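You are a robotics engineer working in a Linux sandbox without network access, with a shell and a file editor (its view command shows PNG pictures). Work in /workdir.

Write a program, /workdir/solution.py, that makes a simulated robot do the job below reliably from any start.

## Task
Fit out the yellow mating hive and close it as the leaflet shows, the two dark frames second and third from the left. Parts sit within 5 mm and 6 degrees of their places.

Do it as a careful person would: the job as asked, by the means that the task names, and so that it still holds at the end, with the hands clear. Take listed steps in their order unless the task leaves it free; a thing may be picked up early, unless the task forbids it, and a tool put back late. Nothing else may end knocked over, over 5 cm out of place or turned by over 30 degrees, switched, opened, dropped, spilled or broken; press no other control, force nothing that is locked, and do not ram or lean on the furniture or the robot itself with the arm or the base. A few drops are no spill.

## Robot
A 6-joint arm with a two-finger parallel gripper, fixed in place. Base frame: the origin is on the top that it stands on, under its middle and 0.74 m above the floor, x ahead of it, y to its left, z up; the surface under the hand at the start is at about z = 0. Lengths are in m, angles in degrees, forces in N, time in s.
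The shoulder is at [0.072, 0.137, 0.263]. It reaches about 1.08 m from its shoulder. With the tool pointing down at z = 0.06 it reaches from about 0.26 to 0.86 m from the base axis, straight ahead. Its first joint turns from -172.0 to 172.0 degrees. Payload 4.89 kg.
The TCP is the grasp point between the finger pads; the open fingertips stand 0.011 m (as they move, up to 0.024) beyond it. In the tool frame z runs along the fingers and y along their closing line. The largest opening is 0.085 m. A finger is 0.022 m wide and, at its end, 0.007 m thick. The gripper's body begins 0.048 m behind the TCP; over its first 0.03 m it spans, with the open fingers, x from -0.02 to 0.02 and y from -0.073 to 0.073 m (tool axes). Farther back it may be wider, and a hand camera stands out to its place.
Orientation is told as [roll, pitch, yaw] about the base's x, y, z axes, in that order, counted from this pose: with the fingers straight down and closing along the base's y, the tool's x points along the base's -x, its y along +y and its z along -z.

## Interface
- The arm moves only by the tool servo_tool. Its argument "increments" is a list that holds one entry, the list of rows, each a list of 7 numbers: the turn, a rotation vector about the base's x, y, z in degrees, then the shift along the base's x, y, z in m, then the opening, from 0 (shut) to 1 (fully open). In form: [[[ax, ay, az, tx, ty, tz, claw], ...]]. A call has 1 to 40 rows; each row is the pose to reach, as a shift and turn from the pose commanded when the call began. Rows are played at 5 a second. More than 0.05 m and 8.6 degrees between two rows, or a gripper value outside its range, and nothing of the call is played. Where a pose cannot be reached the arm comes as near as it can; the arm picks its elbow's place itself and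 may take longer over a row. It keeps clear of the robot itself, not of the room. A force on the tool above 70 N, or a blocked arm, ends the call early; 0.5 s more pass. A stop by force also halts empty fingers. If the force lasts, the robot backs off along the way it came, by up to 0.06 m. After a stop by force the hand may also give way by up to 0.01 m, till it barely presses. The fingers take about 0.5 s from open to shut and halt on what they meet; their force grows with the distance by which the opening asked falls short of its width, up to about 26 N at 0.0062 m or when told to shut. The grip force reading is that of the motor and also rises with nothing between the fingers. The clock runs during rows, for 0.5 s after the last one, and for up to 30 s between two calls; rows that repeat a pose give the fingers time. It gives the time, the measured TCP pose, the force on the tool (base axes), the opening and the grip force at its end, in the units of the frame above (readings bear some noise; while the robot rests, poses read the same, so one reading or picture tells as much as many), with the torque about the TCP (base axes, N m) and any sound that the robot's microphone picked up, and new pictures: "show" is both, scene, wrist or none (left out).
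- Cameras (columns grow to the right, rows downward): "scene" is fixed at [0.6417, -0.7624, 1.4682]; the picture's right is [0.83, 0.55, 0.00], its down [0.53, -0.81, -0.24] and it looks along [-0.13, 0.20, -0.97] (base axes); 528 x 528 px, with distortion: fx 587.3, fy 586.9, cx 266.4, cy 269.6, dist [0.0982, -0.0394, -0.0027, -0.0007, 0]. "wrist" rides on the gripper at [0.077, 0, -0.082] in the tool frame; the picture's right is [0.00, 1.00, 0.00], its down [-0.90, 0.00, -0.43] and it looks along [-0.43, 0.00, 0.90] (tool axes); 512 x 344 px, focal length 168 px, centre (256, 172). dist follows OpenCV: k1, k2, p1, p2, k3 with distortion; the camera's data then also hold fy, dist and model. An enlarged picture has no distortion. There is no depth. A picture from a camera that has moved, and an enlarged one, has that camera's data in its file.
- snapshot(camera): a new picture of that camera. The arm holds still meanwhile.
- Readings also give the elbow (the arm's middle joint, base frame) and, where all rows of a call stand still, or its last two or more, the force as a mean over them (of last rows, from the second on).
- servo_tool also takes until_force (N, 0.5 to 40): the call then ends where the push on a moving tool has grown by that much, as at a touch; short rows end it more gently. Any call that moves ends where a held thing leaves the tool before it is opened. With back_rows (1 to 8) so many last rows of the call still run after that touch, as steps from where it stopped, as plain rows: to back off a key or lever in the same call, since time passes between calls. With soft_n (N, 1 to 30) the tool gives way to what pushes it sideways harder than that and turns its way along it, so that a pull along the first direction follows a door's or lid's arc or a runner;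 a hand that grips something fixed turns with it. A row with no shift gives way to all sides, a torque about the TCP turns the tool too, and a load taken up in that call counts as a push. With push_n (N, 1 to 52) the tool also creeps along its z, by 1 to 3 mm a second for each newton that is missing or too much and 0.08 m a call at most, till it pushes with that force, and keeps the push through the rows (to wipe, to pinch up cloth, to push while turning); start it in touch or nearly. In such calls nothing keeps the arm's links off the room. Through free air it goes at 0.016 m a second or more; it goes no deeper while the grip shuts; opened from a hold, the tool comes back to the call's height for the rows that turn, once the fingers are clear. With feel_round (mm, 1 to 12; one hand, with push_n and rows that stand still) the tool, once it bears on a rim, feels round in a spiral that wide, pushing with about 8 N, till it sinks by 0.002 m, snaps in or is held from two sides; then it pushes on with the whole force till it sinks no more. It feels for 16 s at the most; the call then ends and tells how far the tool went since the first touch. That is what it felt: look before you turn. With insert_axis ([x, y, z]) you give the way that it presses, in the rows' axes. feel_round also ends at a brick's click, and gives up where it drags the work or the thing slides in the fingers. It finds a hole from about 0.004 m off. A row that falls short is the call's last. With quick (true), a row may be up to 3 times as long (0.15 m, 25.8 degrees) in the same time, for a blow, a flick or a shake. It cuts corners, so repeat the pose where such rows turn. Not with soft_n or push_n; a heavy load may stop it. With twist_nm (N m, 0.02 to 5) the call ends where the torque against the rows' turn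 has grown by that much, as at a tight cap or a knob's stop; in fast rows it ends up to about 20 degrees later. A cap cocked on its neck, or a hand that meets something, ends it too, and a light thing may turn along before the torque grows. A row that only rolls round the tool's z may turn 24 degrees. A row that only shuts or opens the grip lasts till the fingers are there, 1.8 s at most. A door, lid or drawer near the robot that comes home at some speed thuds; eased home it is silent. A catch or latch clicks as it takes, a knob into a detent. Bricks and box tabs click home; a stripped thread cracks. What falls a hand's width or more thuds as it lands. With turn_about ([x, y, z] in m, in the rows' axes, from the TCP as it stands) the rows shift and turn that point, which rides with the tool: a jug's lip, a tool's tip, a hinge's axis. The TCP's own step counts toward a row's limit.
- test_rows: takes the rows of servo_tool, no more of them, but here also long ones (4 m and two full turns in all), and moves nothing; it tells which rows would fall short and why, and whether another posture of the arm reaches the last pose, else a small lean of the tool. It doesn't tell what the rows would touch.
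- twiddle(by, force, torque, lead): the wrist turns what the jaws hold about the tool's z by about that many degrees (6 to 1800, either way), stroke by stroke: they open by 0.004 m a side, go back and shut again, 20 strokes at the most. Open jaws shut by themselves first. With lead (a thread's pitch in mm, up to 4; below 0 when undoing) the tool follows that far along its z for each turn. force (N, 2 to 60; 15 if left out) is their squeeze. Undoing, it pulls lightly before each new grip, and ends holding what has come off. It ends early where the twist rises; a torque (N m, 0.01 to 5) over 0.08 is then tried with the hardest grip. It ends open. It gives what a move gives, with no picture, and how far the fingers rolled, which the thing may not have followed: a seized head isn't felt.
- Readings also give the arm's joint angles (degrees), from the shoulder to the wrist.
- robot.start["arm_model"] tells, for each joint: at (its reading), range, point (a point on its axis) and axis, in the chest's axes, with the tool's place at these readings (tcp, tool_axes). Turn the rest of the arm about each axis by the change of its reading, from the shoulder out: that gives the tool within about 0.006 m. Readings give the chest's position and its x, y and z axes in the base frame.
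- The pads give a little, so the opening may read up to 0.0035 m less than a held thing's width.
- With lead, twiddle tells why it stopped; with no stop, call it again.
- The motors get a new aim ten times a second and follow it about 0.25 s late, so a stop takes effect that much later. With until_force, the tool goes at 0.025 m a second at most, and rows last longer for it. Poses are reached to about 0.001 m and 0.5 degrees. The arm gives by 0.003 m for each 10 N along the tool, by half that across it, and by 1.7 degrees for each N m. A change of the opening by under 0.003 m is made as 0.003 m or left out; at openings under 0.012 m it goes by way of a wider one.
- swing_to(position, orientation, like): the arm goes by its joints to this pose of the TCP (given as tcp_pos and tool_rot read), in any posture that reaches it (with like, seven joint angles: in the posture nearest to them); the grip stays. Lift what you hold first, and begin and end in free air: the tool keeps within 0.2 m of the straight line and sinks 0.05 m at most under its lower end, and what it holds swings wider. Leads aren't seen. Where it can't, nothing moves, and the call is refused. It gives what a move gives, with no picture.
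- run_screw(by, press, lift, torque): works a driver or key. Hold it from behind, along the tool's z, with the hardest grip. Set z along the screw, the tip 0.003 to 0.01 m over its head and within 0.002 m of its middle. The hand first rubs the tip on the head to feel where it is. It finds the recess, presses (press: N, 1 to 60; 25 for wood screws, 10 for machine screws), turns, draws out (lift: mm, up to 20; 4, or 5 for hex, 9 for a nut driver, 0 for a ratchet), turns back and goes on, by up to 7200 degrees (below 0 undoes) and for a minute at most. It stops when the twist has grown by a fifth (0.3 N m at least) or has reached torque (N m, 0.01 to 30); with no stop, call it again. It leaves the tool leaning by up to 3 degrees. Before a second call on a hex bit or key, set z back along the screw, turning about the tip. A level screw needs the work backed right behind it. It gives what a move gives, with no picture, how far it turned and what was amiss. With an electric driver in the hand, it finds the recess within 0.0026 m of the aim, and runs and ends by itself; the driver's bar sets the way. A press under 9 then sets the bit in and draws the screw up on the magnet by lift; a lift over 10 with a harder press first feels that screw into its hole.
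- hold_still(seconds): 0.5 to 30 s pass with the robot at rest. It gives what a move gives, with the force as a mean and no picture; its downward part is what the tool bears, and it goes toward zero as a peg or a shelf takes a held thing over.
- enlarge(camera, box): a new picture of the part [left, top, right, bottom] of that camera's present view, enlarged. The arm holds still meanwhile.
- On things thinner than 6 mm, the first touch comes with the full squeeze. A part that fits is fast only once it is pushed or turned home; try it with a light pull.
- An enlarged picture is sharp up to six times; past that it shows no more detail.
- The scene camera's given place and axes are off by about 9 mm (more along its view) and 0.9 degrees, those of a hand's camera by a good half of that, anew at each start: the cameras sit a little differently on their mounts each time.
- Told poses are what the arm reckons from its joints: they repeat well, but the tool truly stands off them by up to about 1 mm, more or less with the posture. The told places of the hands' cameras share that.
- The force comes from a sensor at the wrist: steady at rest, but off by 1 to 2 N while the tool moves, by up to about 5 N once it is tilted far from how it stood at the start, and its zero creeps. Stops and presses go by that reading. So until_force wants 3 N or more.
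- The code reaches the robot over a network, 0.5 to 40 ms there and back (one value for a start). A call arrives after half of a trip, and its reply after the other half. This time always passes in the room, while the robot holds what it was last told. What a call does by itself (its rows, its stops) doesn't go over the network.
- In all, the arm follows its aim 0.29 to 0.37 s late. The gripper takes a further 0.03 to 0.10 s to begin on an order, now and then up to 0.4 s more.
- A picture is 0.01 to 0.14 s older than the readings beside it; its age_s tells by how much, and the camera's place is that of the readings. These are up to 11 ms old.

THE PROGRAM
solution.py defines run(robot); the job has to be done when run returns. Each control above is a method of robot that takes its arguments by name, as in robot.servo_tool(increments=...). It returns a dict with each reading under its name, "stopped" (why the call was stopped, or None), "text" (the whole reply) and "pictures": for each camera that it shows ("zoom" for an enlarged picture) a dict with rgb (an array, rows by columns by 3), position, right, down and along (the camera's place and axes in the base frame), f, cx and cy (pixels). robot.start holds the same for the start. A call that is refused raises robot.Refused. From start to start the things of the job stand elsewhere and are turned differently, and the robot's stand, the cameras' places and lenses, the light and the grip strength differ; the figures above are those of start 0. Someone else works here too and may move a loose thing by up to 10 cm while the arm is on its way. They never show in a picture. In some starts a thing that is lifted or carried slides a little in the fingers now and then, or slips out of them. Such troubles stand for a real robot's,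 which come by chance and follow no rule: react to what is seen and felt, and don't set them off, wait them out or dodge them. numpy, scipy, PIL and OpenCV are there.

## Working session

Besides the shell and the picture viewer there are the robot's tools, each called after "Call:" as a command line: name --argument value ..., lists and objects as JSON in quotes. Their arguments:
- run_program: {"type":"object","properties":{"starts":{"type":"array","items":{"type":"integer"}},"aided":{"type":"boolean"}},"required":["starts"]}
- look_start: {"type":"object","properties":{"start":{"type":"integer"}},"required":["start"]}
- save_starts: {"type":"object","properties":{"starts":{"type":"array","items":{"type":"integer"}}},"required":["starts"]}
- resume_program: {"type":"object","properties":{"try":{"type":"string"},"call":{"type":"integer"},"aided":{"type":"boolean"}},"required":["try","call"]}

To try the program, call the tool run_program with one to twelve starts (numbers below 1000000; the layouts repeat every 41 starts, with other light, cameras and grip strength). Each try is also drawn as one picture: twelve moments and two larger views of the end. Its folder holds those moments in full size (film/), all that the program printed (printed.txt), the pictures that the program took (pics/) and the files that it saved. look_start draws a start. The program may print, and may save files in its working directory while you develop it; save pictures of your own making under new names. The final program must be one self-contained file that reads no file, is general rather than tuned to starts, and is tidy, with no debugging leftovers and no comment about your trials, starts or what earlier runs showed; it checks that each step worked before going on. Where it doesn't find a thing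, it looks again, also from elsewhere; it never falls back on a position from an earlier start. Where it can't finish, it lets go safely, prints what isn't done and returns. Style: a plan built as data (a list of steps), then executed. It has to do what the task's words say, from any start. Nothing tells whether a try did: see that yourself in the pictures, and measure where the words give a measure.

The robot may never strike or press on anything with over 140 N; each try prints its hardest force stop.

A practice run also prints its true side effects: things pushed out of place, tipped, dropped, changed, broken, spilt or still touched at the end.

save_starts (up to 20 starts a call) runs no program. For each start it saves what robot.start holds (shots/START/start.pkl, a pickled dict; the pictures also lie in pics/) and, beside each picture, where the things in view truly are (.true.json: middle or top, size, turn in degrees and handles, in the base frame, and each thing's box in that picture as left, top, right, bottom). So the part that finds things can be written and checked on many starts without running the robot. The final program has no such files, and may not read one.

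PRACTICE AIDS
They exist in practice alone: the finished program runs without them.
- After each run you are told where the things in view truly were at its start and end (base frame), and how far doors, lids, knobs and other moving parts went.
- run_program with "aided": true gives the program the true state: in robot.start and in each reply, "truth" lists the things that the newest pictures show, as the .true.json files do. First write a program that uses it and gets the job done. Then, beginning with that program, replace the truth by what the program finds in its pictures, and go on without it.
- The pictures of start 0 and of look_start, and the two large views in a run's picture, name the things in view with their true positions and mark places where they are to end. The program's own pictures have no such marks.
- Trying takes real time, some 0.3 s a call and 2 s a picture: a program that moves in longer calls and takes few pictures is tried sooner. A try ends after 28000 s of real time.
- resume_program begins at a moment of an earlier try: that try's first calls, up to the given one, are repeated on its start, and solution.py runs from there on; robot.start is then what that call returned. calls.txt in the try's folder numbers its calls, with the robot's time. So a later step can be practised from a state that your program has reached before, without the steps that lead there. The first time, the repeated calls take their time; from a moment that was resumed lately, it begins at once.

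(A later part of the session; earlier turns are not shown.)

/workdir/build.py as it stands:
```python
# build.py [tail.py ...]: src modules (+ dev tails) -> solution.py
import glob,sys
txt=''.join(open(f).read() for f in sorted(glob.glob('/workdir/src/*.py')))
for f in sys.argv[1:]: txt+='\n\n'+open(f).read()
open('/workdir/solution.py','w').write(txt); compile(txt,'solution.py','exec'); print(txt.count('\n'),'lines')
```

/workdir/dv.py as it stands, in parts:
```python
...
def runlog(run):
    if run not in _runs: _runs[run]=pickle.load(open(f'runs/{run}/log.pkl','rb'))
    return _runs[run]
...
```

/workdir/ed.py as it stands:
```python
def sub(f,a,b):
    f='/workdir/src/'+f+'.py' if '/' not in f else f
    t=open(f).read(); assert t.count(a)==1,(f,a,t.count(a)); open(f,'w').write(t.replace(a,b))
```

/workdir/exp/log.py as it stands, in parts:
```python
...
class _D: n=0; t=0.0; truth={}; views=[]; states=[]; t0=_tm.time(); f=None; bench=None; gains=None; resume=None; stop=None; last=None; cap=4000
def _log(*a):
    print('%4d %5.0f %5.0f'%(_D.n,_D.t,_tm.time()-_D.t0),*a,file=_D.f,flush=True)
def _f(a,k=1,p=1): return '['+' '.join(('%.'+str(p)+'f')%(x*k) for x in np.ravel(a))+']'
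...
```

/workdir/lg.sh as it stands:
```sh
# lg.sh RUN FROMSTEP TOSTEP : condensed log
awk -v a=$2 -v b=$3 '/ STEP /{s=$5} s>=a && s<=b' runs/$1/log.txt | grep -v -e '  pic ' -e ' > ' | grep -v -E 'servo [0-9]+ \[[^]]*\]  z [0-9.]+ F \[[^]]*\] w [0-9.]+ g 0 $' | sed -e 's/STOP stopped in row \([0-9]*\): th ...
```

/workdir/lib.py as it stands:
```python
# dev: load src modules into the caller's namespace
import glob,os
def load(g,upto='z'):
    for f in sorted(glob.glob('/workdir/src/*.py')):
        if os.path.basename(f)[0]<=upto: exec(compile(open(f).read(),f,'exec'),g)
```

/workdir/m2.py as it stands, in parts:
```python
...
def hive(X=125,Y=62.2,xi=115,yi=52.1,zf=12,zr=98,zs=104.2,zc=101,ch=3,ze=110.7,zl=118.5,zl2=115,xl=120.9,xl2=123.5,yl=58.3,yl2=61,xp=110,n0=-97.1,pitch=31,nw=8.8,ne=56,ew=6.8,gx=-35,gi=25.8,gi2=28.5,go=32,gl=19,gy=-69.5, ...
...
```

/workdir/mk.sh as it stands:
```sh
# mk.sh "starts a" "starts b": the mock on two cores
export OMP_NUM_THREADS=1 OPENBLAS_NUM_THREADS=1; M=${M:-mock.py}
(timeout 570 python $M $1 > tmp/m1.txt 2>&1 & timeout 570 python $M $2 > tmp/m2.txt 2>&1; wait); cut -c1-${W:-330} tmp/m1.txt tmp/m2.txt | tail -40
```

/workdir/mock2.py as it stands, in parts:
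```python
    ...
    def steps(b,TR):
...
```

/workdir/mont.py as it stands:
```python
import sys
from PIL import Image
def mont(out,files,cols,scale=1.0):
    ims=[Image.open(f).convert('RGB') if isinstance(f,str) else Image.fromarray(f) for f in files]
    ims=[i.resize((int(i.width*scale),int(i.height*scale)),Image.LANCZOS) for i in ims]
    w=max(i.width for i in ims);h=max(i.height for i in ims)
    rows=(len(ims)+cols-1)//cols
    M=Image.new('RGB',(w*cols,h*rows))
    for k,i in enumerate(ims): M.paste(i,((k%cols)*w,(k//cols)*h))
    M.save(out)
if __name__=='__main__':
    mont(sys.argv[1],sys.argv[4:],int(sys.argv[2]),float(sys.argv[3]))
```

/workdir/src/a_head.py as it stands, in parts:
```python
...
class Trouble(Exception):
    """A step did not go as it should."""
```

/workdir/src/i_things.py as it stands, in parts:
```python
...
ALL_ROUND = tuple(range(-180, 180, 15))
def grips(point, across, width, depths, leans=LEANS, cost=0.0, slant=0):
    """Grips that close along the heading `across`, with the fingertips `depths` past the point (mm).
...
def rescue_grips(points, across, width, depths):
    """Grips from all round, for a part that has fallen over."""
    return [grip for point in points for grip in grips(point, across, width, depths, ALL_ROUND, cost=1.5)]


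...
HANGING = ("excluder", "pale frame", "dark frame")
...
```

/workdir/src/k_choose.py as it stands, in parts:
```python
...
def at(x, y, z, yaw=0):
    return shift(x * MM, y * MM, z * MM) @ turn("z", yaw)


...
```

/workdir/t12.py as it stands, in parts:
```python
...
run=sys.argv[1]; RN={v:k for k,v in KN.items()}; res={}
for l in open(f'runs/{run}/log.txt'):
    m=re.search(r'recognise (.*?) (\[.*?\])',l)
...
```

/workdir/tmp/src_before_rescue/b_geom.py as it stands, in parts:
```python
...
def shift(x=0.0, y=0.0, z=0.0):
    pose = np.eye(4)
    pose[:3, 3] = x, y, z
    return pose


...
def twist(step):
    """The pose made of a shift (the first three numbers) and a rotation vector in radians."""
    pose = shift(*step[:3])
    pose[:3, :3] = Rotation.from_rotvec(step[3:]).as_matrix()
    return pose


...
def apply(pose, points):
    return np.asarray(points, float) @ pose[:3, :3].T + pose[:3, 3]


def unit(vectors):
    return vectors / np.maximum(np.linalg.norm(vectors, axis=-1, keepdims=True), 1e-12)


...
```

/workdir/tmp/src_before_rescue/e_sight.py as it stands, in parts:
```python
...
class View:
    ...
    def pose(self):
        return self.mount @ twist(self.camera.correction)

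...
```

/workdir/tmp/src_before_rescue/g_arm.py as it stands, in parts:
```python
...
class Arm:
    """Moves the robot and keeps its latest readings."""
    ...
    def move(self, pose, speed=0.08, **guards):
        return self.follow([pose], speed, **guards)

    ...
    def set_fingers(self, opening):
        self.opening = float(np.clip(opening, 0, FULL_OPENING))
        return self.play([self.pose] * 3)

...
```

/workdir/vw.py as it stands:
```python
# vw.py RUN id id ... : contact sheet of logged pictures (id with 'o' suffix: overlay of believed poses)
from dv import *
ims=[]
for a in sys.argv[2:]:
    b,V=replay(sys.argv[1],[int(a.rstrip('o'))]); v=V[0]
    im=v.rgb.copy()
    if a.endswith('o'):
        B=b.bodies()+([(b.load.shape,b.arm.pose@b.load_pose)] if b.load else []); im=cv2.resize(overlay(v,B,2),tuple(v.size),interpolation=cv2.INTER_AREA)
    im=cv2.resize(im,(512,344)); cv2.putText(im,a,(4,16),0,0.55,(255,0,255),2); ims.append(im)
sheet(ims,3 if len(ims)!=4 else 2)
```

```bash
cd /workdir && bash lg.sh 021_start4 14 14 | sed -n 13,30p; grep -n "pic 10[3-9]\|pic 11[0-3]" runs/021_start4/log.txt | cut -c1-100; python vw.py 021_start4 104 105 108 109 110 111
```

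```text
 321 799 998 servo 16 [-1 149 10] z 162.1 F [-0.2 -0.3 -0.3] w 0.0 g 30 
 322 799 999 recognise cork [108, 109] True q [0.00 0.91 0.90 0.90] [738 419 13] err[0.2 1.5 1.8] dyaw 0.0 tilt 0.0/0.0 1s
 323 802 1001 servo 6 [30 41 11] z 173.2 F [-0.7 -0.2 -0.9] w 0.0 g 30 
 325 806 1005 servo 17 [-30 -63 -1] z 172.3 F [0.3 0.0 -1.5] w 0.0 g 30 
 326 806 1006 recognise cork [110, 111] True q [0.93 0.93] [739 418 11] err[1.2 0.9 -0.3] dyaw 0.0 tilt 0.0/0.0 0s
 326 806 1012 transfer cork to crown board final cost 2.0 lean 12,11 width 32.0 open 46.0 rise 30 drop 0 grip [-1.4 2.5 34.4] 6s
 328 817 1019 recognise cork [112] True q [0.92] [739 418 11] err[0.8 0.8 -0.3] dyaw 0.0 tilt 0.0/0.0 0s
 329 821 1021 servo 17 [8 -11 -63] u4.0 z 34.7 F [-0.1 0.0 0.0] w 46.4 g 0 
 330 823 1022 servo 3 [0 0 0] z 34.9 F [-0.3 -0.4 -0.5] w 31.6 g 40 
 331 825 1024 servo 8 [0 0 30] u12 z 64.6 F [0.0 -0.2 -0.8] w 31.6 g 40 
 332 830 1029 servo 22 [-74 -375 103] z 167.5 F [-0.5 0.0 -0.4] w 31.6 g 41 
 334 830 1030 load cork [113, 114] q [0.41 0.43] moved [0.1 -0.3 0.7] [0.0 -0.0 -0.0] err[0.3 0.5 -0.2] dyaw 0.0 tilt 0.2/1.0
 334 830 1032 recognise hive [113, 114] True q [0.93] [634 -44 60] err[-0.1 0.7 0.9] dyaw -0.3 tilt 0.2/0.0 2s
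 335 835 1037 servo 7 [-1 1 -12] u4.0 z 155.5 F [-0.6 -0.3 -0.3] w 31.6 g 40 
 336 837 1039 servo 9 [1 -1 -9] u4.0 z 147.9 F [-0.3 0.2 0.7] w 31.6 g 41 TOUCH9
 338 842 1043 servo 15 [6 12 64] u8 z 212.0 F [-0.5 -0.2 -1.2] w 36.0 g 0 
 339 842 1043 sits_well cork True q [0.75] off [1.3] 0.0 err[0.8 1.6 0.7] dyaw 0.0 tilt 0.2/0.0
499: 306   760   967   pic 103 zoom 4.7 eye [734 196 225]
501: 308   763   970   pic 104 zoom 4.7 eye [734 400 258]
507: 311   773   978   pic 105 zoom 2.9 eye [698 402 179]
516: 316   785   986   pic 106 zoom 2.2 eye [636 145 354]
518: 318   790   990   pic 107 zoom 2.1 eye [730 -208 353]
522: 320   795   996   pic 108 zoom 4.4 eye [767 278 257]
524: 322   799   999   pic 109 zoom 4.2 eye [664 455 224]
527: 324   802  1002   pic 110 zoom 4.8 eye [706 475 259]
529: 326   806  1005   pic 111 zoom 5.0 eye [740 280 226]
534: 328   817  1019   pic 112 zoom 2.4 eye [680 509 161]
542: 333   830  1029   pic 113 zoom 4.8 eye [707 126 231]
```

```bash
cd /workdir && bash lg.sh 020_start0 7 7 | head -14; cat t32.py; python t32.py 020_start0 020_start1 020_start2 020_start3 020_start5 021_start4 021_start6 021_start7 021_start9 021_start10 021_start11 2>&1 | cut -c1-150 | tail -40
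```

```text
 256 611 813 STEP 7 hang the excluder beside the feeder
 260 619 819 recognise excluder [94, 95] True q [1.42] [126 -329 56] err[0.8 1.0 -0.8] dyaw 0.1 tilt 0.3/0.0 0s
 260 619 819 transfer excluder to hive final cost 2.1 lean 11,11 width 12.0 open 26.0 rise 110 drop 4 grip [-0.0 2.9 107.5] 0s
 262 622 822 recognise excluder [96] True q [1.47] [125 -329 56] err[0.5 1.2 -0.8] dyaw -0.0 tilt 0.3/0.0 0s
 263 626 825 servo 17 [-2 -14 -63] u4.0 z 117.0 F [-0.4 -0.6 1.0] w 26.5 g 0 
 264 628 826 servo 3 [0 0 0] z 117.1 F [-0.5 -0.7 1.2] w 12.0 g 26 
 265 634 833 servo 27 [0 0 110] u12 z 227.0 F [-0.4 -0.5 0.3] w 12.0 g 26 
 266 639 838 servo 20 [396 47 -2] z 224.9 F [-0.3 0.1 0.8] w 0.0 g 19 STOP stopped in row 20: the held thing left the tool; the commanded pose is now the measured one
 266 639 838 TROUBLE the arm was stopped on its way (stopped in row 20: the held thing left the tool; the commanded pose is now the measured one)
 267 642 840 servo 7 [-57 74 74] z 298.2 F [-0.1 -0.5 0.7] w 0.0 g 19 
 269 646 845 servo 21 [-37 -198 -8] z 290.5 F [0.7 -0.3 -0.2] w 0.0 g 19 
 270 646 846 recognise hive [97, 98] True q [1.46] [465 -297 60] err[0.9 0.5 1.3] dyaw -0.5 tilt 0.2/0.0 1s
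 271 650 848 servo 8 [70 91 -40] z 251.3 F [-0.2 -0.8 0.3] w 0.0 g 19 
 273 654 852 servo 20 [-56 35 -14] z 236.9 F [0.6 -1.0 -0.1] w 0.0 g 20 
from dv import *
for run in sys.argv[1:]:
    L=runlog(run)[0]; out=[]
    for i,l in enumerate(L):
        S=l['state']
        if S['load'] is None or (i and L[i-1]['state']['load'] is not None): continue
        name=S['things'][S['load']][0]; sh=KINDS[name].shape; P=S['tool']@S['load_pose']; m=apply(P,sh.middle)
        ts=[t for t in l['truth'].get(name,[]) if t['n']>=S['n']-1]
        if not ts: out.append(name[:3]+' ?'); continue
        t=min(ts,key=lambda t:np.linalg.norm(m-t['centre'])); d=(np.array(t['centre'])-m)@S['tool'][:3,:3]*1e3
        dt=t['tilt']-angle_between(P[:3,2],UP)
        out.append(('%s'%name[:3])+(' %s t%.0f'%(np.round(d).astype(int),dt) if np.abs(d).max()>2.6 or abs(dt)>1.6 else ''))
    print(run,' | '.join(out))
020_start0 ent | ent | ent | ent | fee | can | can
020_start1 ent | ent | ent | ent | ent | fee | can | can | exc | dar | dar | pal | pal | pal | cro | cor | que | roo
020_start2 ent [1 0 1] t2 | fee | can | can | exc | dar [ 3  0 -1] t0 | dar | dar | pal | pal | pal | cro [1 0 3] t-0 | cor | que | roo
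020_start3 ent | ent | fee | can | can | exc | dar | dar | pal | pal [0 0 4] t-0 | pal | cro [1 0 5] t1 | cor | que | roo
020_start5 ent | ent | fee | can | can | exc [1 1 0] t2
021_start4 ent | ent | fee | can | can | exc [ 1 -1  5] t-0 | dar | dar | pal [1 0 8] t1 | pal | pal | cro | cor | que | roo
021_start6 ent | ent | fee | can | can | exc | dar | dar | pal | pal | pal | cro | cor | que | roo
021_start7 ent | ent | fee | can [ 3  0 -2] t1 | can | exc [-1  0  4] t1 | dar | dar | pal | pal | pal [ 1 -1  3] t-0 | cro | cor | que | roo
021_start9 ent | ent | fee | can | can | exc | dar | dar | pal | pal | pal | cro | cor | que | roo
021_start10 ent | fee | can | can [ 1  1 -1] t2 | exc | dar | dar | pal | pal | pal | cro | cor | que | roo
021_start11 ent | ent | fee | can | can | exc | dar | dar | pal [1 0 6] t-0 | pal | pal | cro [1 0 7] t-0 | cor | que | roo
```

```bash
cd /workdir && cat > tmp/e6.py <<'EOF'
from ed import sub
sub('i_things','''def rescue_grips(points, across, width, depths):
    """Grips from all round, for a part that has fallen over."""
    return [grip for point in points for grip in grips(point, across, width, depths, ALL_ROUND, cost=1.5)]
''','''def rescue_grips(points, axis, width, depths):
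    """Grips from all round that close along an axis, for a part that has fallen over."""
    return [grip for point in points
            for grip in grips(point, 90 * (axis != "x"), width, depths, ALL_ROUND, 1.5, 90 * (axis == "z"))]
''')
sub('i_things','rescue_grips([(0, 0, top - 7)], 0, width, (8, 4))','rescue_grips([(0, 0, top - 7), (0, 0, top - 12)], "x", width, (6, 1))')
sub('i_things','for y in (-50, 0, 50)], 0, bar','for y in (-50, 0, 50)], "x", bar')
sub('i_things','(0, 44, 4)], 0, body','(0, 44, 4)], "x", body')
sub('i_things','[(0, 0, 82)], 90, 10','[(0, 0, 82)], "y", 10')
sub('i_things','for y in (-35, 0, 35)], 0, 41','for y in (-35, 0, 35)], "x", 41')
sub('i_things','(0, 0, 45)], 0, 28.4','(0, 0, 45)], "x", 28.4')
sub('i_things','(0, 0, 45)], 90, 33.4','(0, 0, 45)], "y", 33.4')
sub('i_things','''ALL_ROUND, cost=0.5)])''','''ALL_ROUND, cost=0.5)]
               + rescue_grips([(x, -2.4, z) for x in (-20, 20) for z in (8, 44)], "y", 4.8, (5,))
               + rescue_grips([(x, -2.4, 25) for x in (-17, 17)], "z", 50, (5,)))''')
sub('z_main','at(-1.2, -26, 4)','at(-0.7, -26, 4)')
sub('z_main','at(-1.2, 26, 4)','at(-0.7, 26, 4)')
EOF
PYTHONPATH=. python tmp/e6.py && cat > exp/drop.py <<'EOF'
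# ---- dev tail: drop each part once, on purpose
_D.cap=5200
class _X: rng=None; mode=None; tried=set(); step=-1; modes=None
_MODES={'entrance slide':'lmh','feeder':'mh','candy block':'llmh','excluder':'mh','dark frame':'mh','pale frame':'mh','crown board':'mh','cork':'lmh','queen cage':'lmh','roof':'mh'}
def _drop(b):
    a=b.arm; a.set_fingers(b.load_width+0.006); b.robot.hold_still(seconds=1); 
    _log(' DROP',b.load.name,_X.mode,'from',_f(apply(a.pose@b.load_pose,b.load.shape.middle),1e3,0)); _X.mode=None
    a.move(shift(z=0.004)@a.pose); a.set_fingers(0); raise Trouble('dropped on purpose')
_take0=take
def take(b,t,tr):
    if _X.mode=='l':
        _take0(b,t,tr._replace(rise=0.025)); d=_X.rng.normal(0,1,2)
        if t.name not in HANGING: b.arm.move(b.arm.pose@twist([0,0,0,*(unit(d)*np.radians(7)),0]))
        _drop(b)
    _take0(b,t,tr)
_swing0=Arm.swing
def _swing(arm,steps,speed=0.17):
    b=_D.bench
    if b.load and _X.mode in('m','h'):
        _swing0(arm,steps if _X.mode=='h' else steps[:max(2,int(len(steps)*_X.rng.uniform(0.3,0.9)))],speed); _drop(b)
    return _swing0(arm,steps,speed)
Arm.swing=_swing
_install0=install
def install(b,name,*a):
    if _X.rng is None: _X.rng=np.random.default_rng(int(abs(b.hive.pose[0,3])*1e7)%100000)
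    _X.mode=_X.rng.choice(list(_MODES[name])) if _X.rng.uniform()<_P.get(name,1) else None
    n=_D.n; t=_tm.time(); m=_X.mode
    try: _install0(b,name,*a); r='ok'
    except Trouble as e:
        r='FAILED '+str(e)
        loose=[x for x in b.things if x.name==name and x.seat is None]
    if m: _log(' RESULT',name,m,r,'calls',_D.n-n,'%.0fs'%(_tm.time()-t))
    if r!='ok': builtins.print(name,m,r)
_P={'pale frame':0.5,'dark frame':0.6,'crown board':0.5,'roof':0.5,'feeder':0.6}
import builtins
def print(*a,**k):
    if 'file' in k or not str(a[0]).startswith('Trying'): builtins.print(*a,**k)
EOF
python build.py exp/log.py exp/drop.py && M=mock2.py W=200 bash mk.sh "0 6" "8 14"
```

```text
1982 lines
15: entrance slide att 3 at [675.  -9.] z 12 Trying again: no way was found to take the entrance slide.|Trying again: no way was found to take the entrance slide.|Stopped: no way was found to take the
10: L(0,0,-12) cork att 1 at [663. 210.] z 8 cor# 5.1(44,45,o7)10s cor# 5.7(14,75,o7,d2) [high 479]OK robot 208s calls 69 pics 36 cpu 21s
14: L(0,0,-16) entrance slide att 3 at [669. 137.] z 0 Trying again: no way was found to take the entrance slide.|Trying again: no way was found to take the entrance slide.|Stopped: no way was found t
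4: L(0,0,-12) cork att 1 at [662. 154.] z 8 cor# 6.5(30,59,o7)9s cor# 5.5(30,59,o7,d2) OK robot 195s calls 67 pics 36 cpu 19s
```

Call:
run_program --starts '[12,13,14,15,16,19]' --aided true

```text
start 12: the program ran to its end; ended at 4033 s after 1461 calls; force stops 0; side effects: nuc frame2 on the floor; nuc feeder was dropped, not set down; nuc roof was dropped, not set down; nuc crown was dropped, not set down; nuc candy0 was dropped, not set down; picture: runs/022_start12/film.png
truly, at the start (base frame, m): mating hive body middle [0.605, -0.009, 0.059], turned -58.0 degrees; pale wax frame middle [0.257, -0.281, 0.06], turned 45.0 degrees; dark comb frame middle [0.384, -0.153, 0.06], turned 45.0 degrees; dark comb frame middle [0.289, -0.249, 0.06], turned 45.0 degrees; pale wax frame middle [0.352, -0.185, 0.06], turned 45.0 degrees; pale wax frame middle [0.416, -0.121, 0.06], turned 45.0 degrees; bee candy block middle [0.756, 0.116, 0.053], turned 163.0 degrees; bee candy block middle [0.787, 0.246, 0.053], turned -19.0 degrees; entrance slide middle [0.827, 0.168, 0.014], turned 30.0 degrees; hive feeder middle [0.688, 0.177, 0.056], turned 40.0 degrees; queen excluder middle [0.32, -0.217, 0.057], turned 45.0 degrees; crown board middle [0.89, 0.109, 0.019], turned 40.0 degrees; queen cage middle [0.836, 0.268, 0.037], turned -99.0 degrees; feed hole cork middle [0.846, 0.341, 0.019], turned -4.0 degrees; hive roof middle [0.443, -0.377, 0.038], turned 51.0 degrees; mating hive leaflet middle [0.346, 0.309, 0.133], turned 40.0 degrees
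truly, at the end (base frame, m): mating hive body middle [0.609, -0.009, 0.059], turned -58.0 degrees; pale wax frame middle [0.256, -0.282, 0.06], turned 45.0 degrees; dark comb frame middle [0.379, -0.155, 0.063], turned 48.0 degrees; dark comb frame middle [1.272, -0.481, -0.733], turned 144.0 degrees; pale wax frame middle [0.351, -0.186, 0.06], turned 45.0 degrees; pale wax frame middle [0.573, 0.083, 0.068], turned 122.0 degrees; bee candy block middle [0.557, 0.221, 0.045], turned -1.0 degrees; bee candy block middle [0.692, -0.059, 0.063], turned -56.0 degrees; hive feeder middle [0.669, -0.071, 0.062], turned -62.0 degrees; queen excluder middle [0.373, -0.185, 0.111], turned -98.0 degrees; crown board middle [0.565, -0.181, 0.019], turned -52.0 degrees; queen cage middle [0.595, -0.106, 0.029], turned -24.0 degrees; feed hole cork middle [0.805, -0.049, 0.016], turned 61.0 degrees; hive roof middle [0.478, -0.034, 0.085], turned 124.0 degrees; frame board middle [0.398, -0.266, 0.049], turned 45.0 degrees
candy block h FAILED the candy block would not go into its place
excluder m FAILED the hand met something on its way to the excluder
dark frame None FAILED the dark frame was not found
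dark frame m FAILED the dark frame was not found
pale frame None FAILED no way was found to take the pale frame
pale frame m FAILED no way was found to take the pale frame
crown board m FAILED the fingers missed the crown board
queen cage h FAILED no way was found to take the queen cage
s, 0.13 if self.load else 0.2)
                                 ~~~~~~~~~~~~~~^^^^^^^^^^^^^^^^^^^^^^^^^^^^^^^^^^^
  File "solution.py", line 1966, in _swing
    return _swing0(arm,steps,speed)
  File "solution.py", line 816, in swing
    stopped = self.follow([tool_pose(joints) for joints in steps[1:]] or [self.pose], speed)
  File "solution.py", line 809, in follow
    return self.play([*rows, rows[-1]], **guards)
           ~~~~~~~~~^^^^^^^^^^^^^^^^^^^^^^^^^^^^^
  File "solution.py", line 789, in play
    stopped = self.note(self.robot.servo_tool(increments=[np.array(rows).tolist()], **guards))
                        ~~~~~~~~~~~~~~~~~~~~~^^^^^^^^^^^^^^^^^^^^^^^^^^^^^^^^^^^^^^^^^^^^^^^^
  File "solution.py", line 1881, in call
    if _tm.time()-_D.t0>_D.cap: raise RuntimeError('dev time cap')
                                ^^^^^^^^^^^^^^^^^^^^^^^^^^^^^^^^^^
RuntimeError: dev time cap

calls 1462 pics 585 robot s 4033 real s 5209

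start 13: the program ran to its end; ended at 3698 s after 1349 calls; force stops 0; side effects: nuc excluder on the floor; picture: runs/022_start13/film.png
truly, at the start (base frame, m): mating hive body middle [0.691, -0.029, 0.059], turned 137.0 degrees; pale wax frame middle [0.278, -0.258, 0.06], turned 46.0 degrees; dark comb frame middle [0.402, -0.128, 0.06], turned 46.0 degrees; dark comb frame middle [0.309, -0.226, 0.06], turned 46.0 degrees; pale wax frame middle [0.371, -0.161, 0.06], turned 46.0 degrees; pale wax frame middle [0.433, -0.096, 0.06], turned 46.0 degrees; bee candy block middle [0.767, 0.273, 0.053], turned 45.0 degrees; bee candy block middle [0.714, 0.263, 0.053], turned 35.0 degrees; entrance slide middle [0.86, 0.283, 0.014], turned -45.0 degrees; hive feeder middle [0.787, 0.166, 0.056], turned -144.0 degrees; queen excluder middle [0.34, -0.193, 0.057], turned 46.0 degrees; crown board middle [0.998, 0.199, 0.019], turned 35.0 degrees; queen cage middle [0.831, 0.231, 0.037], turned 88.0 degrees; feed hole cork middle [0.882, 0.405, 0.019], turned 90.0 degrees; hive roof middle [0.547, -0.247, 0.039], turned 55.0 degrees; frame board middle [0.42, -0.239, 0.049], turned 46.0 degrees
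truly, at the end (base frame, m): mating hive body middle [0.692, -0.031, 0.059], turned 139.0 degrees; pale wax frame middle [0.684, -0.047, 0.068], turned 139.0 degrees; dark comb frame middle [0.729, -0.089, 0.068], turned 139.0 degrees; dark comb frame middle [0.705, -0.069, 0.068], turned 139.0 degrees; pale wax frame middle [0.755, -0.108, 0.068], turned 139.0 degrees; pale wax frame middle [0.66, -0.027, 0.068], turned 139.0 degrees; bee candy block middle [0.578, 0.187, 0.045], turned 180.0 degrees; entrance slide middle [0.758, -0.01, 0.038], turned 139.0 degrees; queen excluder middle [0.947, -0.437, -0.736], turned -81.0 degrees; crown board middle [0.677, -0.029, 0.127], turned 140.0 degrees; queen cage middle [0.538, 0.276, 0.029], turned -169.0 degrees; feed hole cork middle [0.61, 0.021, 0.123], turned 114.0 degrees; hive roof middle [0.546, -0.247, 0.039], turned 55.0 degrees; mating hive leaflet middle [0.316, 0.328, 0.133], turned 43.0 degrees; feeder board middle [0.88, 0.216, 0.027], turned 45.0 degrees; washing basin middle [0.625, 0.648, 0.043], turned 45.0 degrees
candy block h FAILED the candy block would not go into its place
excluder m FAILED the excluder was not found
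s, 0.13 if self.load else 0.2)
                                 ~~~~~~~~~~~~~~^^^^^^^^^^^^^^^^^^^^^^^^^^^^^^^^^^^
  File "solution.py", line 1966, in _swing
    return _swing0(arm,steps,speed)
  File "solution.py", line 816, in swing
    stopped = self.follow([tool_pose(joints) for joints in steps[1:]] or [self.pose], speed)
  File "solution.py", line 809, in follow
    return self.play([*rows, rows[-1]], **guards)
           ~~~~~~~~~^^^^^^^^^^^^^^^^^^^^^^^^^^^^^
  File "solution.py", line 789, in play
    stopped = self.note(self.robot.servo_tool(increments=[np.array(rows).tolist()], **guards))
                        ~~~~~~~~~~~~~~~~~~~~~^^^^^^^^^^^^^^^^^^^^^^^^^^^^^^^^^^^^^^^^^^^^^^^^
  File "solution.py", line 1881, in call
    if _tm.time()-_D.t0>_D.cap: raise RuntimeError('dev time cap')
                                ^^^^^^^^^^^^^^^^^^^^^^^^^^^^^^^^^^
RuntimeError: dev time cap

calls 1350 pics 543 robot s 3698 real s 5203

start 14: the program ran to its end; ended at 1717 s after 694 calls; force stops 0; side effects: nuc candy1 was dropped, not set down; nuc feeder was dropped, not set down; nuc roof was dropped, not set down; picture: runs/022_start14/film.png
truly, at the start (base frame, m): mating hive body middle [0.565, 0.021, 0.059], turned -119.0 degrees; pale wax frame middle [0.265, -0.287, 0.06], turned 44.0 degrees; dark comb frame middle [0.396, -0.163, 0.06], turned 44.0 degrees; dark comb frame middle [0.298, -0.256, 0.06], turned 44.0 degrees; pale wax frame middle [0.363, -0.194, 0.06], turned 44.0 degrees; pale wax frame middle [0.428, -0.132, 0.06], turned 44.0 degrees; bee candy block middle [0.731, 0.238, 0.053], turned 45.0 degrees; bee candy block middle [0.827, 0.151, 0.053], turned -136.0 degrees; entrance slide middle [0.818, 0.32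, 0.014], turned 140.0 degrees; hive feeder middle [0.707, 0.163, 0.056], turned 45.0 degrees; queen excluder middle [0.33, -0.225, 0.057], turned 44.0 degrees; crown board middle [0.914, 0.111, 0.019], turned 45.0 degrees; queen cage middle [0.798, 0.238, 0.037], turned -23.0 degrees; feed hole cork middle [0.61, 0.282, 0.011], turned -1.0 degrees; hive roof middle [0.458, -0.361, 0.039], turned 44.0 degrees; mating hive leaflet middle [0.325, 0.274, 0.133], turned 36.0 degrees
truly, at the end (base frame, m): mating hive body middle [0.566, 0.019, 0.059], turned -119.0 degrees; entrance slide middle [0.531, 0.078, 0.038], turned -119.0 degrees; queen excluder middle [0.589, -0.23, 0.009], turned -136.0 degrees; hive roof middle [0.581, 0.01, 0.131], turned 61.0 degrees
excluder m FAILED the excluder is not where it was
ALL DONE
calls 694 pics 240 robot s 1717 real s 2034

start 15: the program ran to its end; ended at 2582 s after 841 calls; force stops 0; side effects: nuc excluder on the floor; nuc slide on the floor; picture: runs/022_start15/film.png
truly, at the start (base frame, m): mating hive body middle [0.646, 0.009, 0.059], turned -116.0 degrees; pale wax frame middle [0.264, -0.229, 0.06], turned 47.0 degrees; dark comb frame middle [0.386, -0.097, 0.06], turned 47.0 degrees; dark comb frame middle [0.295, -0.196, 0.06], turned 47.0 degrees; pale wax frame middle [0.356, -0.13, 0.06], turned 47.0 degrees; pale wax frame middle [0.417, -0.063, 0.06], turned 47.0 degrees; bee candy block middle [0.817, 0.218, 0.053], turned -97.0 degrees; bee candy block middle [0.8, 0.316, 0.053], turned 46.0 degrees; entrance slide middle [0.794, 0.415, 0.009], turned -148.0 degrees; hive feeder middle [0.728, 0.205, 0.056], turned 24.0 degrees; queen excluder middle [0.325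, -0.163, 0.057], turned 47.0 degrees; crown board middle [0.914, 0.182, 0.019], turned 45.0 degrees; queen cage middle [0.655, 0.281, 0.037], turned -55.0 degrees; feed hole cork middle [0.649, 0.386, 0.011], turned 67.0 degrees; hive roof middle [0.469, -0.265, 0.039], turned 47.0 degrees; frame board middle [0.406, -0.208, 0.049], turned 47.0 degrees
truly, at the end (base frame, m): mating hive body middle [0.646, 0.008, 0.059], turned -116.0 degrees; dark comb frame middle [0.295, -0.196, 0.06], turned 47.0 degrees; entrance slide middle [1.811, -0.079, -0.726], turned 93.0 degrees; queen excluder middle [1.366, -0.317, -0.736], turned 32.0 degrees; crown board middle [0.663, -0.001, 0.124], turned -116.0 degrees; hive roof middle [0.663, -0.001, 0.131], turned 63.0 degrees
entrance slide h FAILED the entrance slide was not found
excluder m FAILED the excluder was not found
dark frame m FAILED the excluder was not found
ALL DONE
calls 841 pics 335 robot s 2582 real s 4417

start 16: the program ran to its end; ended at 1464 s after 602 calls; force stops 0; side effects: none; picture: runs/022_start16/film.png
truly, at the start (base frame, m): mating hive body middle [0.529, 0.099, 0.059], turned -136.0 degrees; pale wax frame middle [0.247, -0.214, 0.06], turned 46.0 degrees; dark comb frame middle [0.371, -0.084, 0.06], turned 46.0 degrees; dark comb frame middle [0.278, -0.181, 0.06], turned 46.0 degrees; pale wax frame middle [0.34, -0.116, 0.06], turned 46.0 degrees; pale wax frame middle [0.402, -0.051, 0.06], turned 46.0 degrees; bee candy block middle [0.847, 0.337, 0.053], turned -166.0 degrees; bee candy block middle [0.792, 0.174, 0.053], turned -132.0 degrees; entrance slide middle [0.818, 0.221, 0.014], turned -40.0 degrees; hive feeder middle [0.69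, 0.267, 0.056], turned 39.0 degrees; queen excluder middle [0.309, -0.149, 0.057], turned 46.0 degrees; crown board middle [0.923, 0.177, 0.019], turned 46.0 degrees; queen cage middle [0.79, 0.354, 0.039], turned 46.0 degrees; feed hole cork middle [0.765, 0.432, 0.011], turned 136.0 degrees; hive roof middle [0.451, -0.253, 0.039], turned 46.0 degrees; mating hive leaflet middle [0.297, 0.359, 0.133], turned 42.0 degrees
truly, at the end (base frame, m): mating hive body middle [0.53, 0.099, 0.059], turned -135.0 degrees; pale wax frame middle [0.247, -0.214, 0.06], turned 46.0 degrees; dark comb frame middle [0.436, -0.02, 0.119], turned 42.0 degrees; dark comb frame middle [0.278, -0.181, 0.06], turned 46.0 degrees; pale wax frame middle [0.34, -0.116, 0.06], turned 46.0 degrees; pale wax frame middle [0.402, -0.051, 0.06], turned 46.0 degrees; bee candy block middle [0.779, 0.315, 0.023], turned -66.0 degrees; bee candy block middle [0.462, 0.039, 0.063], turned -135.0 degrees; entrance slide middle [0.513, 0.166, 0.038], turned -135.0 degrees; hive feeder middle [0.478, 0.021, 0.062], turned 46.0 degrees; queen excluder middle [0.447, -0.018, 0.046], turned 45.0 degrees; crown board middle [0.922, 0.177, 0.019], turned 46.0 degrees; queen cage middle [0.79, 0.354, 0.039], turned 46.0 degrees; feed hole cork middle [0.765, 0.432, 0.011], turned 136.0 degrees; hive roof middle [0.451, -0.253, 0.039], turned 46.0 degrees
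candy block l FAILED no way was found to take the candy block
excluder m FAILED no way was found to take the excluder
dark frame m FAILED the hive was not found
dark frame m FAILED the hive was not found
pale frame m FAILED the hive was not found
pale frame h FAILED the hive was not found
pale frame m FAILED the hive was not found
crown board None FAILED the hive was not found
cork l FAILED the hive was not found
queen cage l FAILED the hive was not found
roof h FAILED the hive was not found
ALL DONE
calls 602 pics 258 robot s 1464 real s 2434

start 19: the program ran to its end; ended at 2908 s after 921 calls; force stops 0; side effects: nuc frame2 on the floor; nuc frame4 on the floor; picture: runs/022_start19/film.png
truly, at the start (base frame, m): mating hive body middle [0.588, -0.096, 0.059], turned 153.0 degrees; pale wax frame middle [0.222, -0.315, 0.06], turned 46.0 degrees; dark comb frame middle [0.348, -0.186, 0.06], turned 46.0 degrees; dark comb frame middle [0.254, -0.283, 0.06], turned 46.0 degrees; pale wax frame middle [0.317, -0.218, 0.06], turned 46.0 degrees; pale wax frame middle [0.38, -0.154, 0.06], turned 46.0 degrees; bee candy block middle [0.8, 0.129, 0.053], turned 56.0 degrees; bee candy block middle [0.81, 0.248, 0.053], turned -5.0 degrees; entrance slide middle [0.712, 0.229, 0.014], turned 117.0 degrees; hive feeder middle [0.645, 0.168, 0.056], turned -139.0 degrees; queen excluder middle [0.285, -0.251, 0.057], turned 46.0 degrees; crown board middle [0.879, 0.076, 0.019], turned 45.0 degrees; queen cage middle [0.783, 0.202, 0.037], turned -154.0 degrees; feed hole cork middle [0.644, 0.314, 0.011], turned -167.0 degrees; hive roof middle [0.468, -0.362, 0.038], turned 46.0 degrees; mating hive leaflet middle [0.319, 0.3,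 0.133], turned 43.0 degrees
truly, at the end (base frame, m): mating hive body middle [0.581, -0.095, 0.059], turned 154.0 degrees; dark comb frame middle [0.604, -0.128, 0.068], turned 154.0 degrees; dark comb frame middle [1.423, -0.38, -0.733], turned 131.0 degrees; pale wax frame middle [0.661, -0.155, 0.068], turned 155.0 degrees; pale wax frame middle [0.661, -0.605, -0.733], turned 163.0 degrees; crown board middle [0.572, -0.113, 0.124], turned 154.0 degrees; queen cage middle [0.617, -0.135, 0.106], turned 163.0 degrees; feed hole cork middle [0.559, 0.31, 0.016], turned 110.0 degrees; hive roof middle [0.468, -0.362, 0.038], turned 46.0 degrees
entrance slide m FAILED no way was found to take the entrance slide
dark frame m FAILED the dark frame was not found
pale frame m FAILED no way was found to take the pale frame
queen cage h FAILED the entrance slide was not found
roof None FAILED no way was found to take the roof
ALL DONE
calls 921 pics 372 robot s 2908 real s 4880
```

```bash
cd /workdir && cat > t38.py <<'EOF'
# per injected drop: where it truly lay at the next look, and the result
from dv import *
for run in sys.argv[1:]:
    L=runlog(run)[0]; T=open(f'runs/{run}/log.txt').read().split('\n'); print('==',run)
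    for i,l in enumerate(T):
        m=re.match(r'\s*(\d+).* DROP (.*) (\w) from (.*)',l)
        if not m: continue
        n,name=int(m[1]),m[2]; frm=np.array(m[4].strip('[]').split(),float)
        before=[x for x in L if x['state']['n']<n][-1]['truth'].get(name,[])
        seen=None
        for k,x in enumerate(L):
            if x['state']['n']>n:
                c=[t for t in x['truth'].get(name,[]) if t['n']>n and all(np.linalg.norm(np.subtract(t['centre'],o['centre']))>0.003 for o in before)]
                if c: seen=(k,c[0]); break
        res=next((x for x in T[i:] if ' RESULT' in x),'-'); j=T.index(res,i) if res!='-' else len(T)
        tro=[re.sub(r'.*TROUBLE (the )?','',x).replace(name,'it')[:32] for x in T[i+2:j] if 'TROUBLE' in x]
        hv=np.array(L[seen[0]]['truth']['hive'][0]['centre']) if seen else 0
        print('%4d %-9s %s z%3.0f'%(n,name[:9],m[3],frm[2]),'unseen' if not seen else 'pic %d moved %3.0f z %3.0f tilt %3.0f hive %3.0f'%(seen[0],np.linalg.norm(np.array(seen[1]['centre'][:2])*1e3-frm[:2]),seen[1]['centre'][2]*1e3,seen[1]['tilt'],np.linalg.norm((hv-seen[1]['centre'])[:2])*1e3),'OK' if ' ok ' in res else 'FAIL',sum(' transfer ' in x for x in T[i:j]),tro[:3])
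EOF
python t38.py 022_start12 022_start13 022_start14 022_start15 022_start16 022_start19 | cut -c1-190
```

```text
== 022_start12
  70 entrance  l z 39 pic 26 moved  11 z  14 tilt  54 hive 284 OK 2 ['dropped on purpose']
 136 feeder    m z176 pic 49 moved  16 z  53 tilt  10 hive 124 OK 1 ['dropped on purpose']
 183 candy blo h z178 pic 65 moved  14 z  63 tilt   0 hive  77 FAIL 3 ['dropped on purpose', 'it would not go into its place', 'it would not go into its place']
 401 candy blo l z 78 pic 142 moved   6 z  53 tilt   0 hive 302 OK 4 ['dropped on purpose', 'it could not be lined up', 'it would not go into its place']
 667 excluder  m z195 pic 247 moved  56 z 108 tilt  87 hive 285 FAIL 3 ['dropped on purpose', 'pale frame was not found', 'dark frame was not found']
 988 dark fram m z209 pic 387 moved 854 z -733 tilt  88 hive 816 FAIL 0 ['dropped on purpose', 'it was not found', 'it was not found']
1208 crown boa m z218 pic 484 moved 106 z  25 tilt 156 hive 176 FAIL 5 ['dropped on purpose', 'hand met something on its way to', 'fingers missed the it']
1293 cork      l z 45 pic 514 moved   3 z  19 tilt   0 hive 426 OK 1 ['dropped on purpose']
1335 queen cag h z 70 pic 528 moved  51 z  29 tilt 180 hive  98 FAIL 0 ['dropped on purpose', 'no way was found to take the it', 'no way was found to take the it']
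1404 roof      h z241 pic 558 moved  48 z  85 tilt  22 hive 133 FAIL 0 ['dropped on purpose', 'queen cage was not found']
== 022_start13
  58 entrance  h z143 pic 24 moved  45 z  14 tilt  90 hive 141 OK 2 ['dropped on purpose']
 140 feeder    h z180 pic 54 moved   1 z  62 tilt   0 hive  91 OK 0 ['dropped on purpose']
 164 candy blo h z177 pic 62 moved  11 z  63 tilt   0 hive  78 FAIL 5 ['dropped on purpose', 'it was not found', 'it was not found']
 695 candy blo l z 77 pic 291 moved  77 z  17 tilt  90 hive 365 OK 2 ['dropped on purpose']
 790 excluder  m z191 pic 326 moved 138 z  71 tilt  94 hive 251 FAIL 1 ['dropped on purpose', 'it was not found', 'it was not found']
 953 dark fram h z167 pic 397 moved   1 z  68 tilt   0 hive  69 OK 0 ['dropped on purpose']
 982 dark fram h z168 pic 407 moved   1 z  68 tilt   0 hive  41 OK 0 ['dropped on purpose']
1022 pale fram h z167 pic 421 moved   1 z  68 tilt   0 hive  18 OK 0 ['dropped on purpose']
1084 cork      h z142 pic 441 moved  21 z 121 tilt   5 hive  82 OK 1 ['dropped on purpose', 'no way was found to take the it', 'no way was found to take the it']
1153 queen cag h z160 pic 468 moved  30 z 130 tilt  85 hive  84 FAIL 4 ['dropped on purpose', 'hive is not where it was', 'hive is not where it was']
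== 022_start14
  71 entrance  h z142 pic 26 moved 123 z   6 tilt  54 hive 212 OK 2 ['dropped on purpose']
 139 feeder    h z180 pic 49 moved   5 z  62 tilt   0 hive  89 OK 0 ['dropped on purpose']
 185 candy blo l z 77 pic 68 moved   5 z  53 tilt   0 hive 283 OK 1 ['dropped on purpose']
 231 candy blo m z191 pic 82 moved  62 z  15 tilt  90 hive 179 OK 2 ['dropped on purpose']
 300 excluder  m z178 pic 105 moved 148 z   9 tilt  93 hive 224 FAIL 5 ['dropped on purpose', 'it is not where it was', 'it is not where it was']
 444 dark fram h z168 pic 162 moved   3 z  68 tilt   0 hive  69 OK 0 ['dropped on purpose']
 488 pale fram h z168 pic 176 moved   1 z  68 tilt   0 hive  99 OK 0 ['dropped on purpose']
 513 pale fram h z167 pic 184 moved   1 z  68 tilt   0 hive  19 OK 0 ['dropped on purpose']
 574 cork      l z 36 pic 204 moved   3 z  11 tilt   0 hive 265 OK 1 ['dropped on purpose']
 610 queen cag m z156 pic 215 moved   2 z  37 tilt   0 hive 301 OK 1 ['dropped on purpose']
 646 roof      h z240 pic 226 moved  20 z  60 tilt  27 hive 135 OK 1 ['dropped on purpose']
== 022_start15
  58 entrance  h z142 pic 24 moved 1129 z -726 tilt  90 hive 1168 FAIL 0 ['dropped on purpose', 'it was not found', 'it was not found']
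 208 candy blo h z178 pic 91 moved   6 z  63 tilt   0 hive  96 OK 0 ['dropped on purpose', 'no way was found to take the it']
 245 candy blo l z 75 pic 106 moved  67 z  25 tilt  90 hive 352 OK 2 ['dropped on purpose']
 325 excluder  m z193 pic 135 moved 841 z -736 tilt  87 hive 790 FAIL 0 ['dropped on purpose', 'it was not found', 'it was not found']
 447 dark fram m z198 pic 189 moved   2 z  44 tilt   0 hive 163 FAIL 0 ['dropped on purpose', 'excluder was not found', 'excluder was not found']
 621 pale fram h z167 pic 261 moved   1 z  68 tilt   0 hive  21 OK 0 ['dropped on purpose']
 644 pale fram h z168 pic 269 moved   0 z  68 tilt   0 hive  33 OK 0 ['dropped on purpose']
 687 cork      m z162 pic 283 moved   0 z 145 tilt   0 hive  37 OK 1 ['dropped on purpose']
 742 queen cag m z154 pic 302 moved  59 z   9 tilt  83 hive 326 OK 2 ['dropped on purpose']
 811 roof      h z241 pic 325 moved  16 z  58 tilt  20 hive 136 OK 1 ['dropped on purpose']
== 022_start16
  60 entrance  l z 41 pic 24 moved   2 z  14 tilt  54 hive 320 OK 2 ['dropped on purpose']
 135 feeder    h z180 pic 50 moved   2 z  62 tilt   0 hive  93 OK 0 ['dropped on purpose']
 176 candy blo h z178 pic 67 moved   4 z  63 tilt   0 hive  90 OK 0 ['dropped on purpose']
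 206 candy blo l z 77 pic 78 moved  68 z  23 tilt  90 hive 330 FAIL 0 ['dropped on purpose', 'no way was found to take the it', 'no way was found to take the it']
 281 excluder  m z181 pic 110 moved  22 z  46 tilt  12 hive 143 FAIL 0 ['dropped on purpose', 'no way was found to take the it', 'no way was found to take the it']
 355 dark fram m z182 pic 140 moved  46 z 119 tilt  77 hive 152 FAIL 0 ['dropped on purpose', 'excluder was not found', 'hive was not found']
== 022_start19
  69 entrance  m z167 pic 26 moved  34 z  20 tilt  54 hive  80 FAIL 0 ['dropped on purpose', 'no way was found to take the it', 'no way was found to take the it']
 134 feeder    h z179 pic 53 moved   9 z  62 tilt   0 hive  83 OK 2 ['dropped on purpose', 'it is not where it was']
 195 candy blo l z 76 pic 75 moved   3 z  53 tilt   0 hive 303 OK 1 ['dropped on purpose']
 239 candy blo l z 75 pic 89 moved  66 z  25 tilt  90 hive 465 OK 3 ['dropped on purpose', 'arm was stopped on its way (stop']
 351 excluder  h z165 pic 129 moved   2 z  65 tilt   0 hive  61 OK 0 ['dropped on purpose']
 380 dark fram m z192 pic 140 moved  97 z  81 tilt 117 hive 179 FAIL 0 ['dropped on purpose', 'it was not found', 'it was not found']
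 613 pale fram m z175 pic 238 moved 506 z -733 tilt  88 hive 514 FAIL 0 ['dropped on purpose', 'entrance slide was not found', 'no way was found to take the it']
 741 cork      l z 36 pic 294 moved   1 z  11 tilt   0 hive 411 OK 1 ['dropped on purpose']
 778 queen cag h z159 pic 305 moved   7 z 106 tilt   0 hive  54 FAIL 0 ['dropped on purpose', 'entrance slide was not found', 'entrance slide was not found']
```

```bash
cd /workdir && lgn(){ awk -v a=$2 -v b=$3 '$1>=a && $1<=b' runs/$1/log.txt | grep -v -e '  pic ' -e ' > ' | grep -v -E 'servo [0-9]+ \[[^]]*\]  z' | sed -e 's/STOP stopped in row \([0-9]*\): the force on the tool changed.*got/TOUCH\1/' -e "s/{'until_force': \([0-9.]*\)}/u\1/" -e 's/  */ /g' | cut -c1-170; }; declare -f lgn > lgn.sh; lgn 022_start12 160 240 | grep -v "servo.*u8\|u12"; echo; lgn 022_start13 160 215| grep -v "servo.*u8\|u12"
```

```text
 161 381 449 load feeder [57, 58] q [0.69 0.67] moved [-0.3 0.3 -0.2] [-0.0 -0.1 0.0] err[0.8 -0.4 -0.4] dyaw 0.2 tilt 0.1/0.0
 161 381 450 recognise hive [57, 58] True q [1.37] [606 -9 61] err[1.3 -0.0 2.0] dyaw 0.1 tilt 0.2/0.0 1s
 162 390 459 servo 40 [-0 0 -93] u4.0 z 137.6 F [0.2 0.3 -1.6] w 10.0 g 32 
 163 393 462 servo 9 [0 -0 -19] u4.0 z 118.3 F [0.8 0.1 -1.4] w 10.0 g 32 
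 164 395 464 servo 9 [0 0 -8] u4.0 z 112.3 F [0.2 0.3 0.7] w 10.0 g 32 TOUCH9
 171 407 474 recognise hive [60, 61] True q [1.29] [606 -10 61] err[1.1 -0.6 1.6] dyaw 0.0 tilt 0.2/0.0 1s
 171 407 474 sits_well feeder True q [0.85] off [0.9] 0.4 err[0.9 -0.2 -0.1] dyaw -0.4 tilt 0.2/0.0
 171 407 474 RESULT feeder m ok calls 47 93s
 171 407 474 STEP 5 put a candy block in the feeder's front half
 175 422 499 recognise candy block [62, 63] True q [1.06 1.04] [757 116 51] err[1.1 0.2 -2.0] dyaw 0.6 tilt 0.0/0.0 0s
 175 422 502 transfer candy block to feeder final cost 3.8 lean 0,0 width 28.4 open 52.4 rise 30 drop 6 grip [-0.0 0.0 104.8] 3s
 177 428 506 recognise candy block [64] True q [0.83] [756 116 51] err[0.3 0.3 -1.8] dyaw 0.1 tilt 0.0/0.0 0s
 178 432 508 servo 17 [-1 -0 -65] u4.0 z 110.8 F [1.3 0.2 -0.1] w 52.0 g 0 
 183 442 518 DROP candy block h from [648 -89 178]
 185 445 520 TROUBLE dropped on purpose
 187 448 523 MOVED feeder [-5 7 0] yaw -58.0 -64.0 tilt 0 since 177
 189 452 528 recognise hive [65, 66] True q [1.23] [606 -9 61] err[1.1 -0.4 1.7] dyaw 0.0 tilt 0.2/0.0 1s
 193 461 535 recognise candy block [67, 68] False q [0.35 0.97 0.69] [648 -89 51] err[8.2 -11.2 -12.0] dyaw 5.6 tilt 0.5/0.0 0s
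 200 474 547 recognise candy block [69, 70, 71] True q [0.93 0.91] [641 -79 62] err[0.9 -0.8 -0.8] dyaw -2.1 tilt 0.0/0.0 0s
 206 484 597 recognise candy block [72, 73, 74] True q [0.75 0.76 0.76 0.76] [642 -79 62] err[1.8 -1.1 -0.8] dyaw -0.3 tilt 0.0/0.0 42s
 206 484 601 transfer candy block to feeder final cost 5.2 lean 11,11 width 28.4 open 36.4 rise 110 drop 6 grip [0.0 -3.5 106.4] 4s
 209 511 620 recognise candy block [75] True q [0.81] [641 -78 62] err[0.7 -0.5 -0.7] dyaw 0.2 tilt 0.0/0.0 0s
 210 515 623 servo 17 [-13 -6 -64] u4.0 z 123.7 F [-0.4 -0.8 -0.3] w 36.7 g 0 
 215 524 633 load candy block [76, 77] q [0.78 0.71] moved [-0.8 -0.4 0.4] [-0.1 -0.1 -0.0] err[1.2 0.1 -1.7] dyaw -0.2 tilt 0.2/0.0
 215 524 634 recognise hive [76, 77] True q [1.10] [606 -9 61] err[1.2 -0.2 2.0] dyaw 0.1 tilt 0.2/0.0 1s
 216 529 638 servo 40 [-0 2 -88] u4.0 z 215.8 F [-0.5 -0.4 0.2] w 28.8 g 32 TOUCH16
 220 532 642 load candy block [78, 79] q [0.81 0.74] moved [-0.0 0.5 0.2] [-0.1 0.0 -0.0] err[0.5 0.4 -1.8] dyaw -0.1 tilt 0.2/0.0
 220 532 644 recognise hive [78, 79] True q [1.06] [606 -9 61] err[1.0 -0.0 2.1] dyaw 0.1 tilt 0.2/0.0 1s
 221 539 651 servo 40 [-1 -2 -91] u4.0 z 180.0 F [-0.5 -0.1 -0.3] w 28.8 g 32 TOUCH30
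 225 544 657 load candy block [80, 81] q [0.81 0.72] moved [0.1 0.2 0.0] [-0.1 0.1 -0.0] err[1.0 -0.2 -1.5] dyaw 0.4 tilt 0.3/0.0
 225 544 658 recognise hive [80, 81] True q [1.14] [606 -9 61] err[0.7 -0.0 2.3] dyaw 0.0 tilt 0.2/0.0 1s
 226 549 664 servo 40 [1 2 -79] u4.0 z 215.6 F [-0.3 -0.7 -0.4] w 28.8 g 32 TOUCH20
 230 553 668 load candy block [82, 83] q [0.83 0.74] moved [-0.3 -0.1 0.2] [-0.0 -0.0 -0.0] err[0.7 -0.0 -1.6] dyaw 0.3 tilt 0.3/0.0
 230 553 670 recognise hive [82, 83] True q [1.22] [606 -9 61] err[0.7 -0.2 2.3] dyaw 0.0 tilt 0.2/0.0 1s
 231 560 677 servo 40 [1 0 -91] u4.0 z 179.8 F [-0.4 0.2 -0.1] w 28.8 g 32 TOUCH30
 235 565 683 load candy block [84, 85] q [0.84 0.73] moved [-0.0 -0.1 0.1] [0.0 0.0 -0.0] err[1.5 0.5 -2.1] dyaw 0.1 tilt 0.2/0.0
 235 565 684 recognise hive [84, 85] True q [1.13] [606 -9 61] err[1.1 0.1 2.4] dyaw 0.1 tilt 0.2/0.0 1s
 236 572 692 servo 40 [-1 1 -89] u4.0 z 179.6 F [-0.2 -0.9 0.3] w 28.8 g 32 TOUCH31
 240 577 698 load candy block [86, 87] q [0.84 0.72] moved [0.4 0.0 0.0] [0.0 0.1 -0.0] err[0.9 -0.0 -2.4] dyaw -0.3 tilt 0.2/0.0
 240 577 699 recognise hive [86, 87] True q [1.09] [606 -9 61] err[0.9 -0.2 2.4] dyaw 0.1 tilt 0.2/0.0 1s

 164 424 552 DROP candy block h from [631 36 177]
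 166 426 553 TROUBLE dropped on purpose
 168 428 555 MOVED feeder [5 -4 0] yaw 137.0 131.0 tilt 0 since 158
 170 432 559 recognise hive [62, 63] True q [1.11] [691 -30 60] err[-0.2 -0.8 1.5] dyaw 0.2 tilt 0.1/0.0 1s
 174 440 566 recognise candy block [64, 65] False q [0.30 0.49 0.47] [631 36 51] err[-4.8 9.5 -12.1] dyaw 6.4 tilt 0.1/0.0 1s
 181 452 580 recognise candy block [66, 67, 68] True q [0.60 0.95 0.85 0.71] [624 22 67] err[-12.4 -3.6 3.5] dyaw -0.4 tilt 18.2/0.0 3s
 187 463 631 recognise candy block [69, 70, 71] False q [0.48 0.54 0.51 0.50] [624 22 67] err[-12.4 -3.6 3.5] dyaw -0.4 tilt 18.2/0.0 42s
 194 494 768 recognise candy block [72, 73, 74] True q [0.66 1.12 1.05 1.05] [630 18 64] err[-6.1 -7.6 1.3] dyaw -1.3 tilt 16.3/0.0 111s
 200 534 844 recognise candy block [75, 76, 77] False q [0.39 0.62 0.52 0.52] [630 18 64] err[-6.1 -7.6 1.3] dyaw -1.3 tilt 16.3/0.0 44s
 209 570 876 recognise candy block [78, 79, 80, 81] True q [0.82 0.76] [621 15 70] err[-14.7 -11.3 6.5] dyaw -0.9 tilt 29.6/0.0 0s
```

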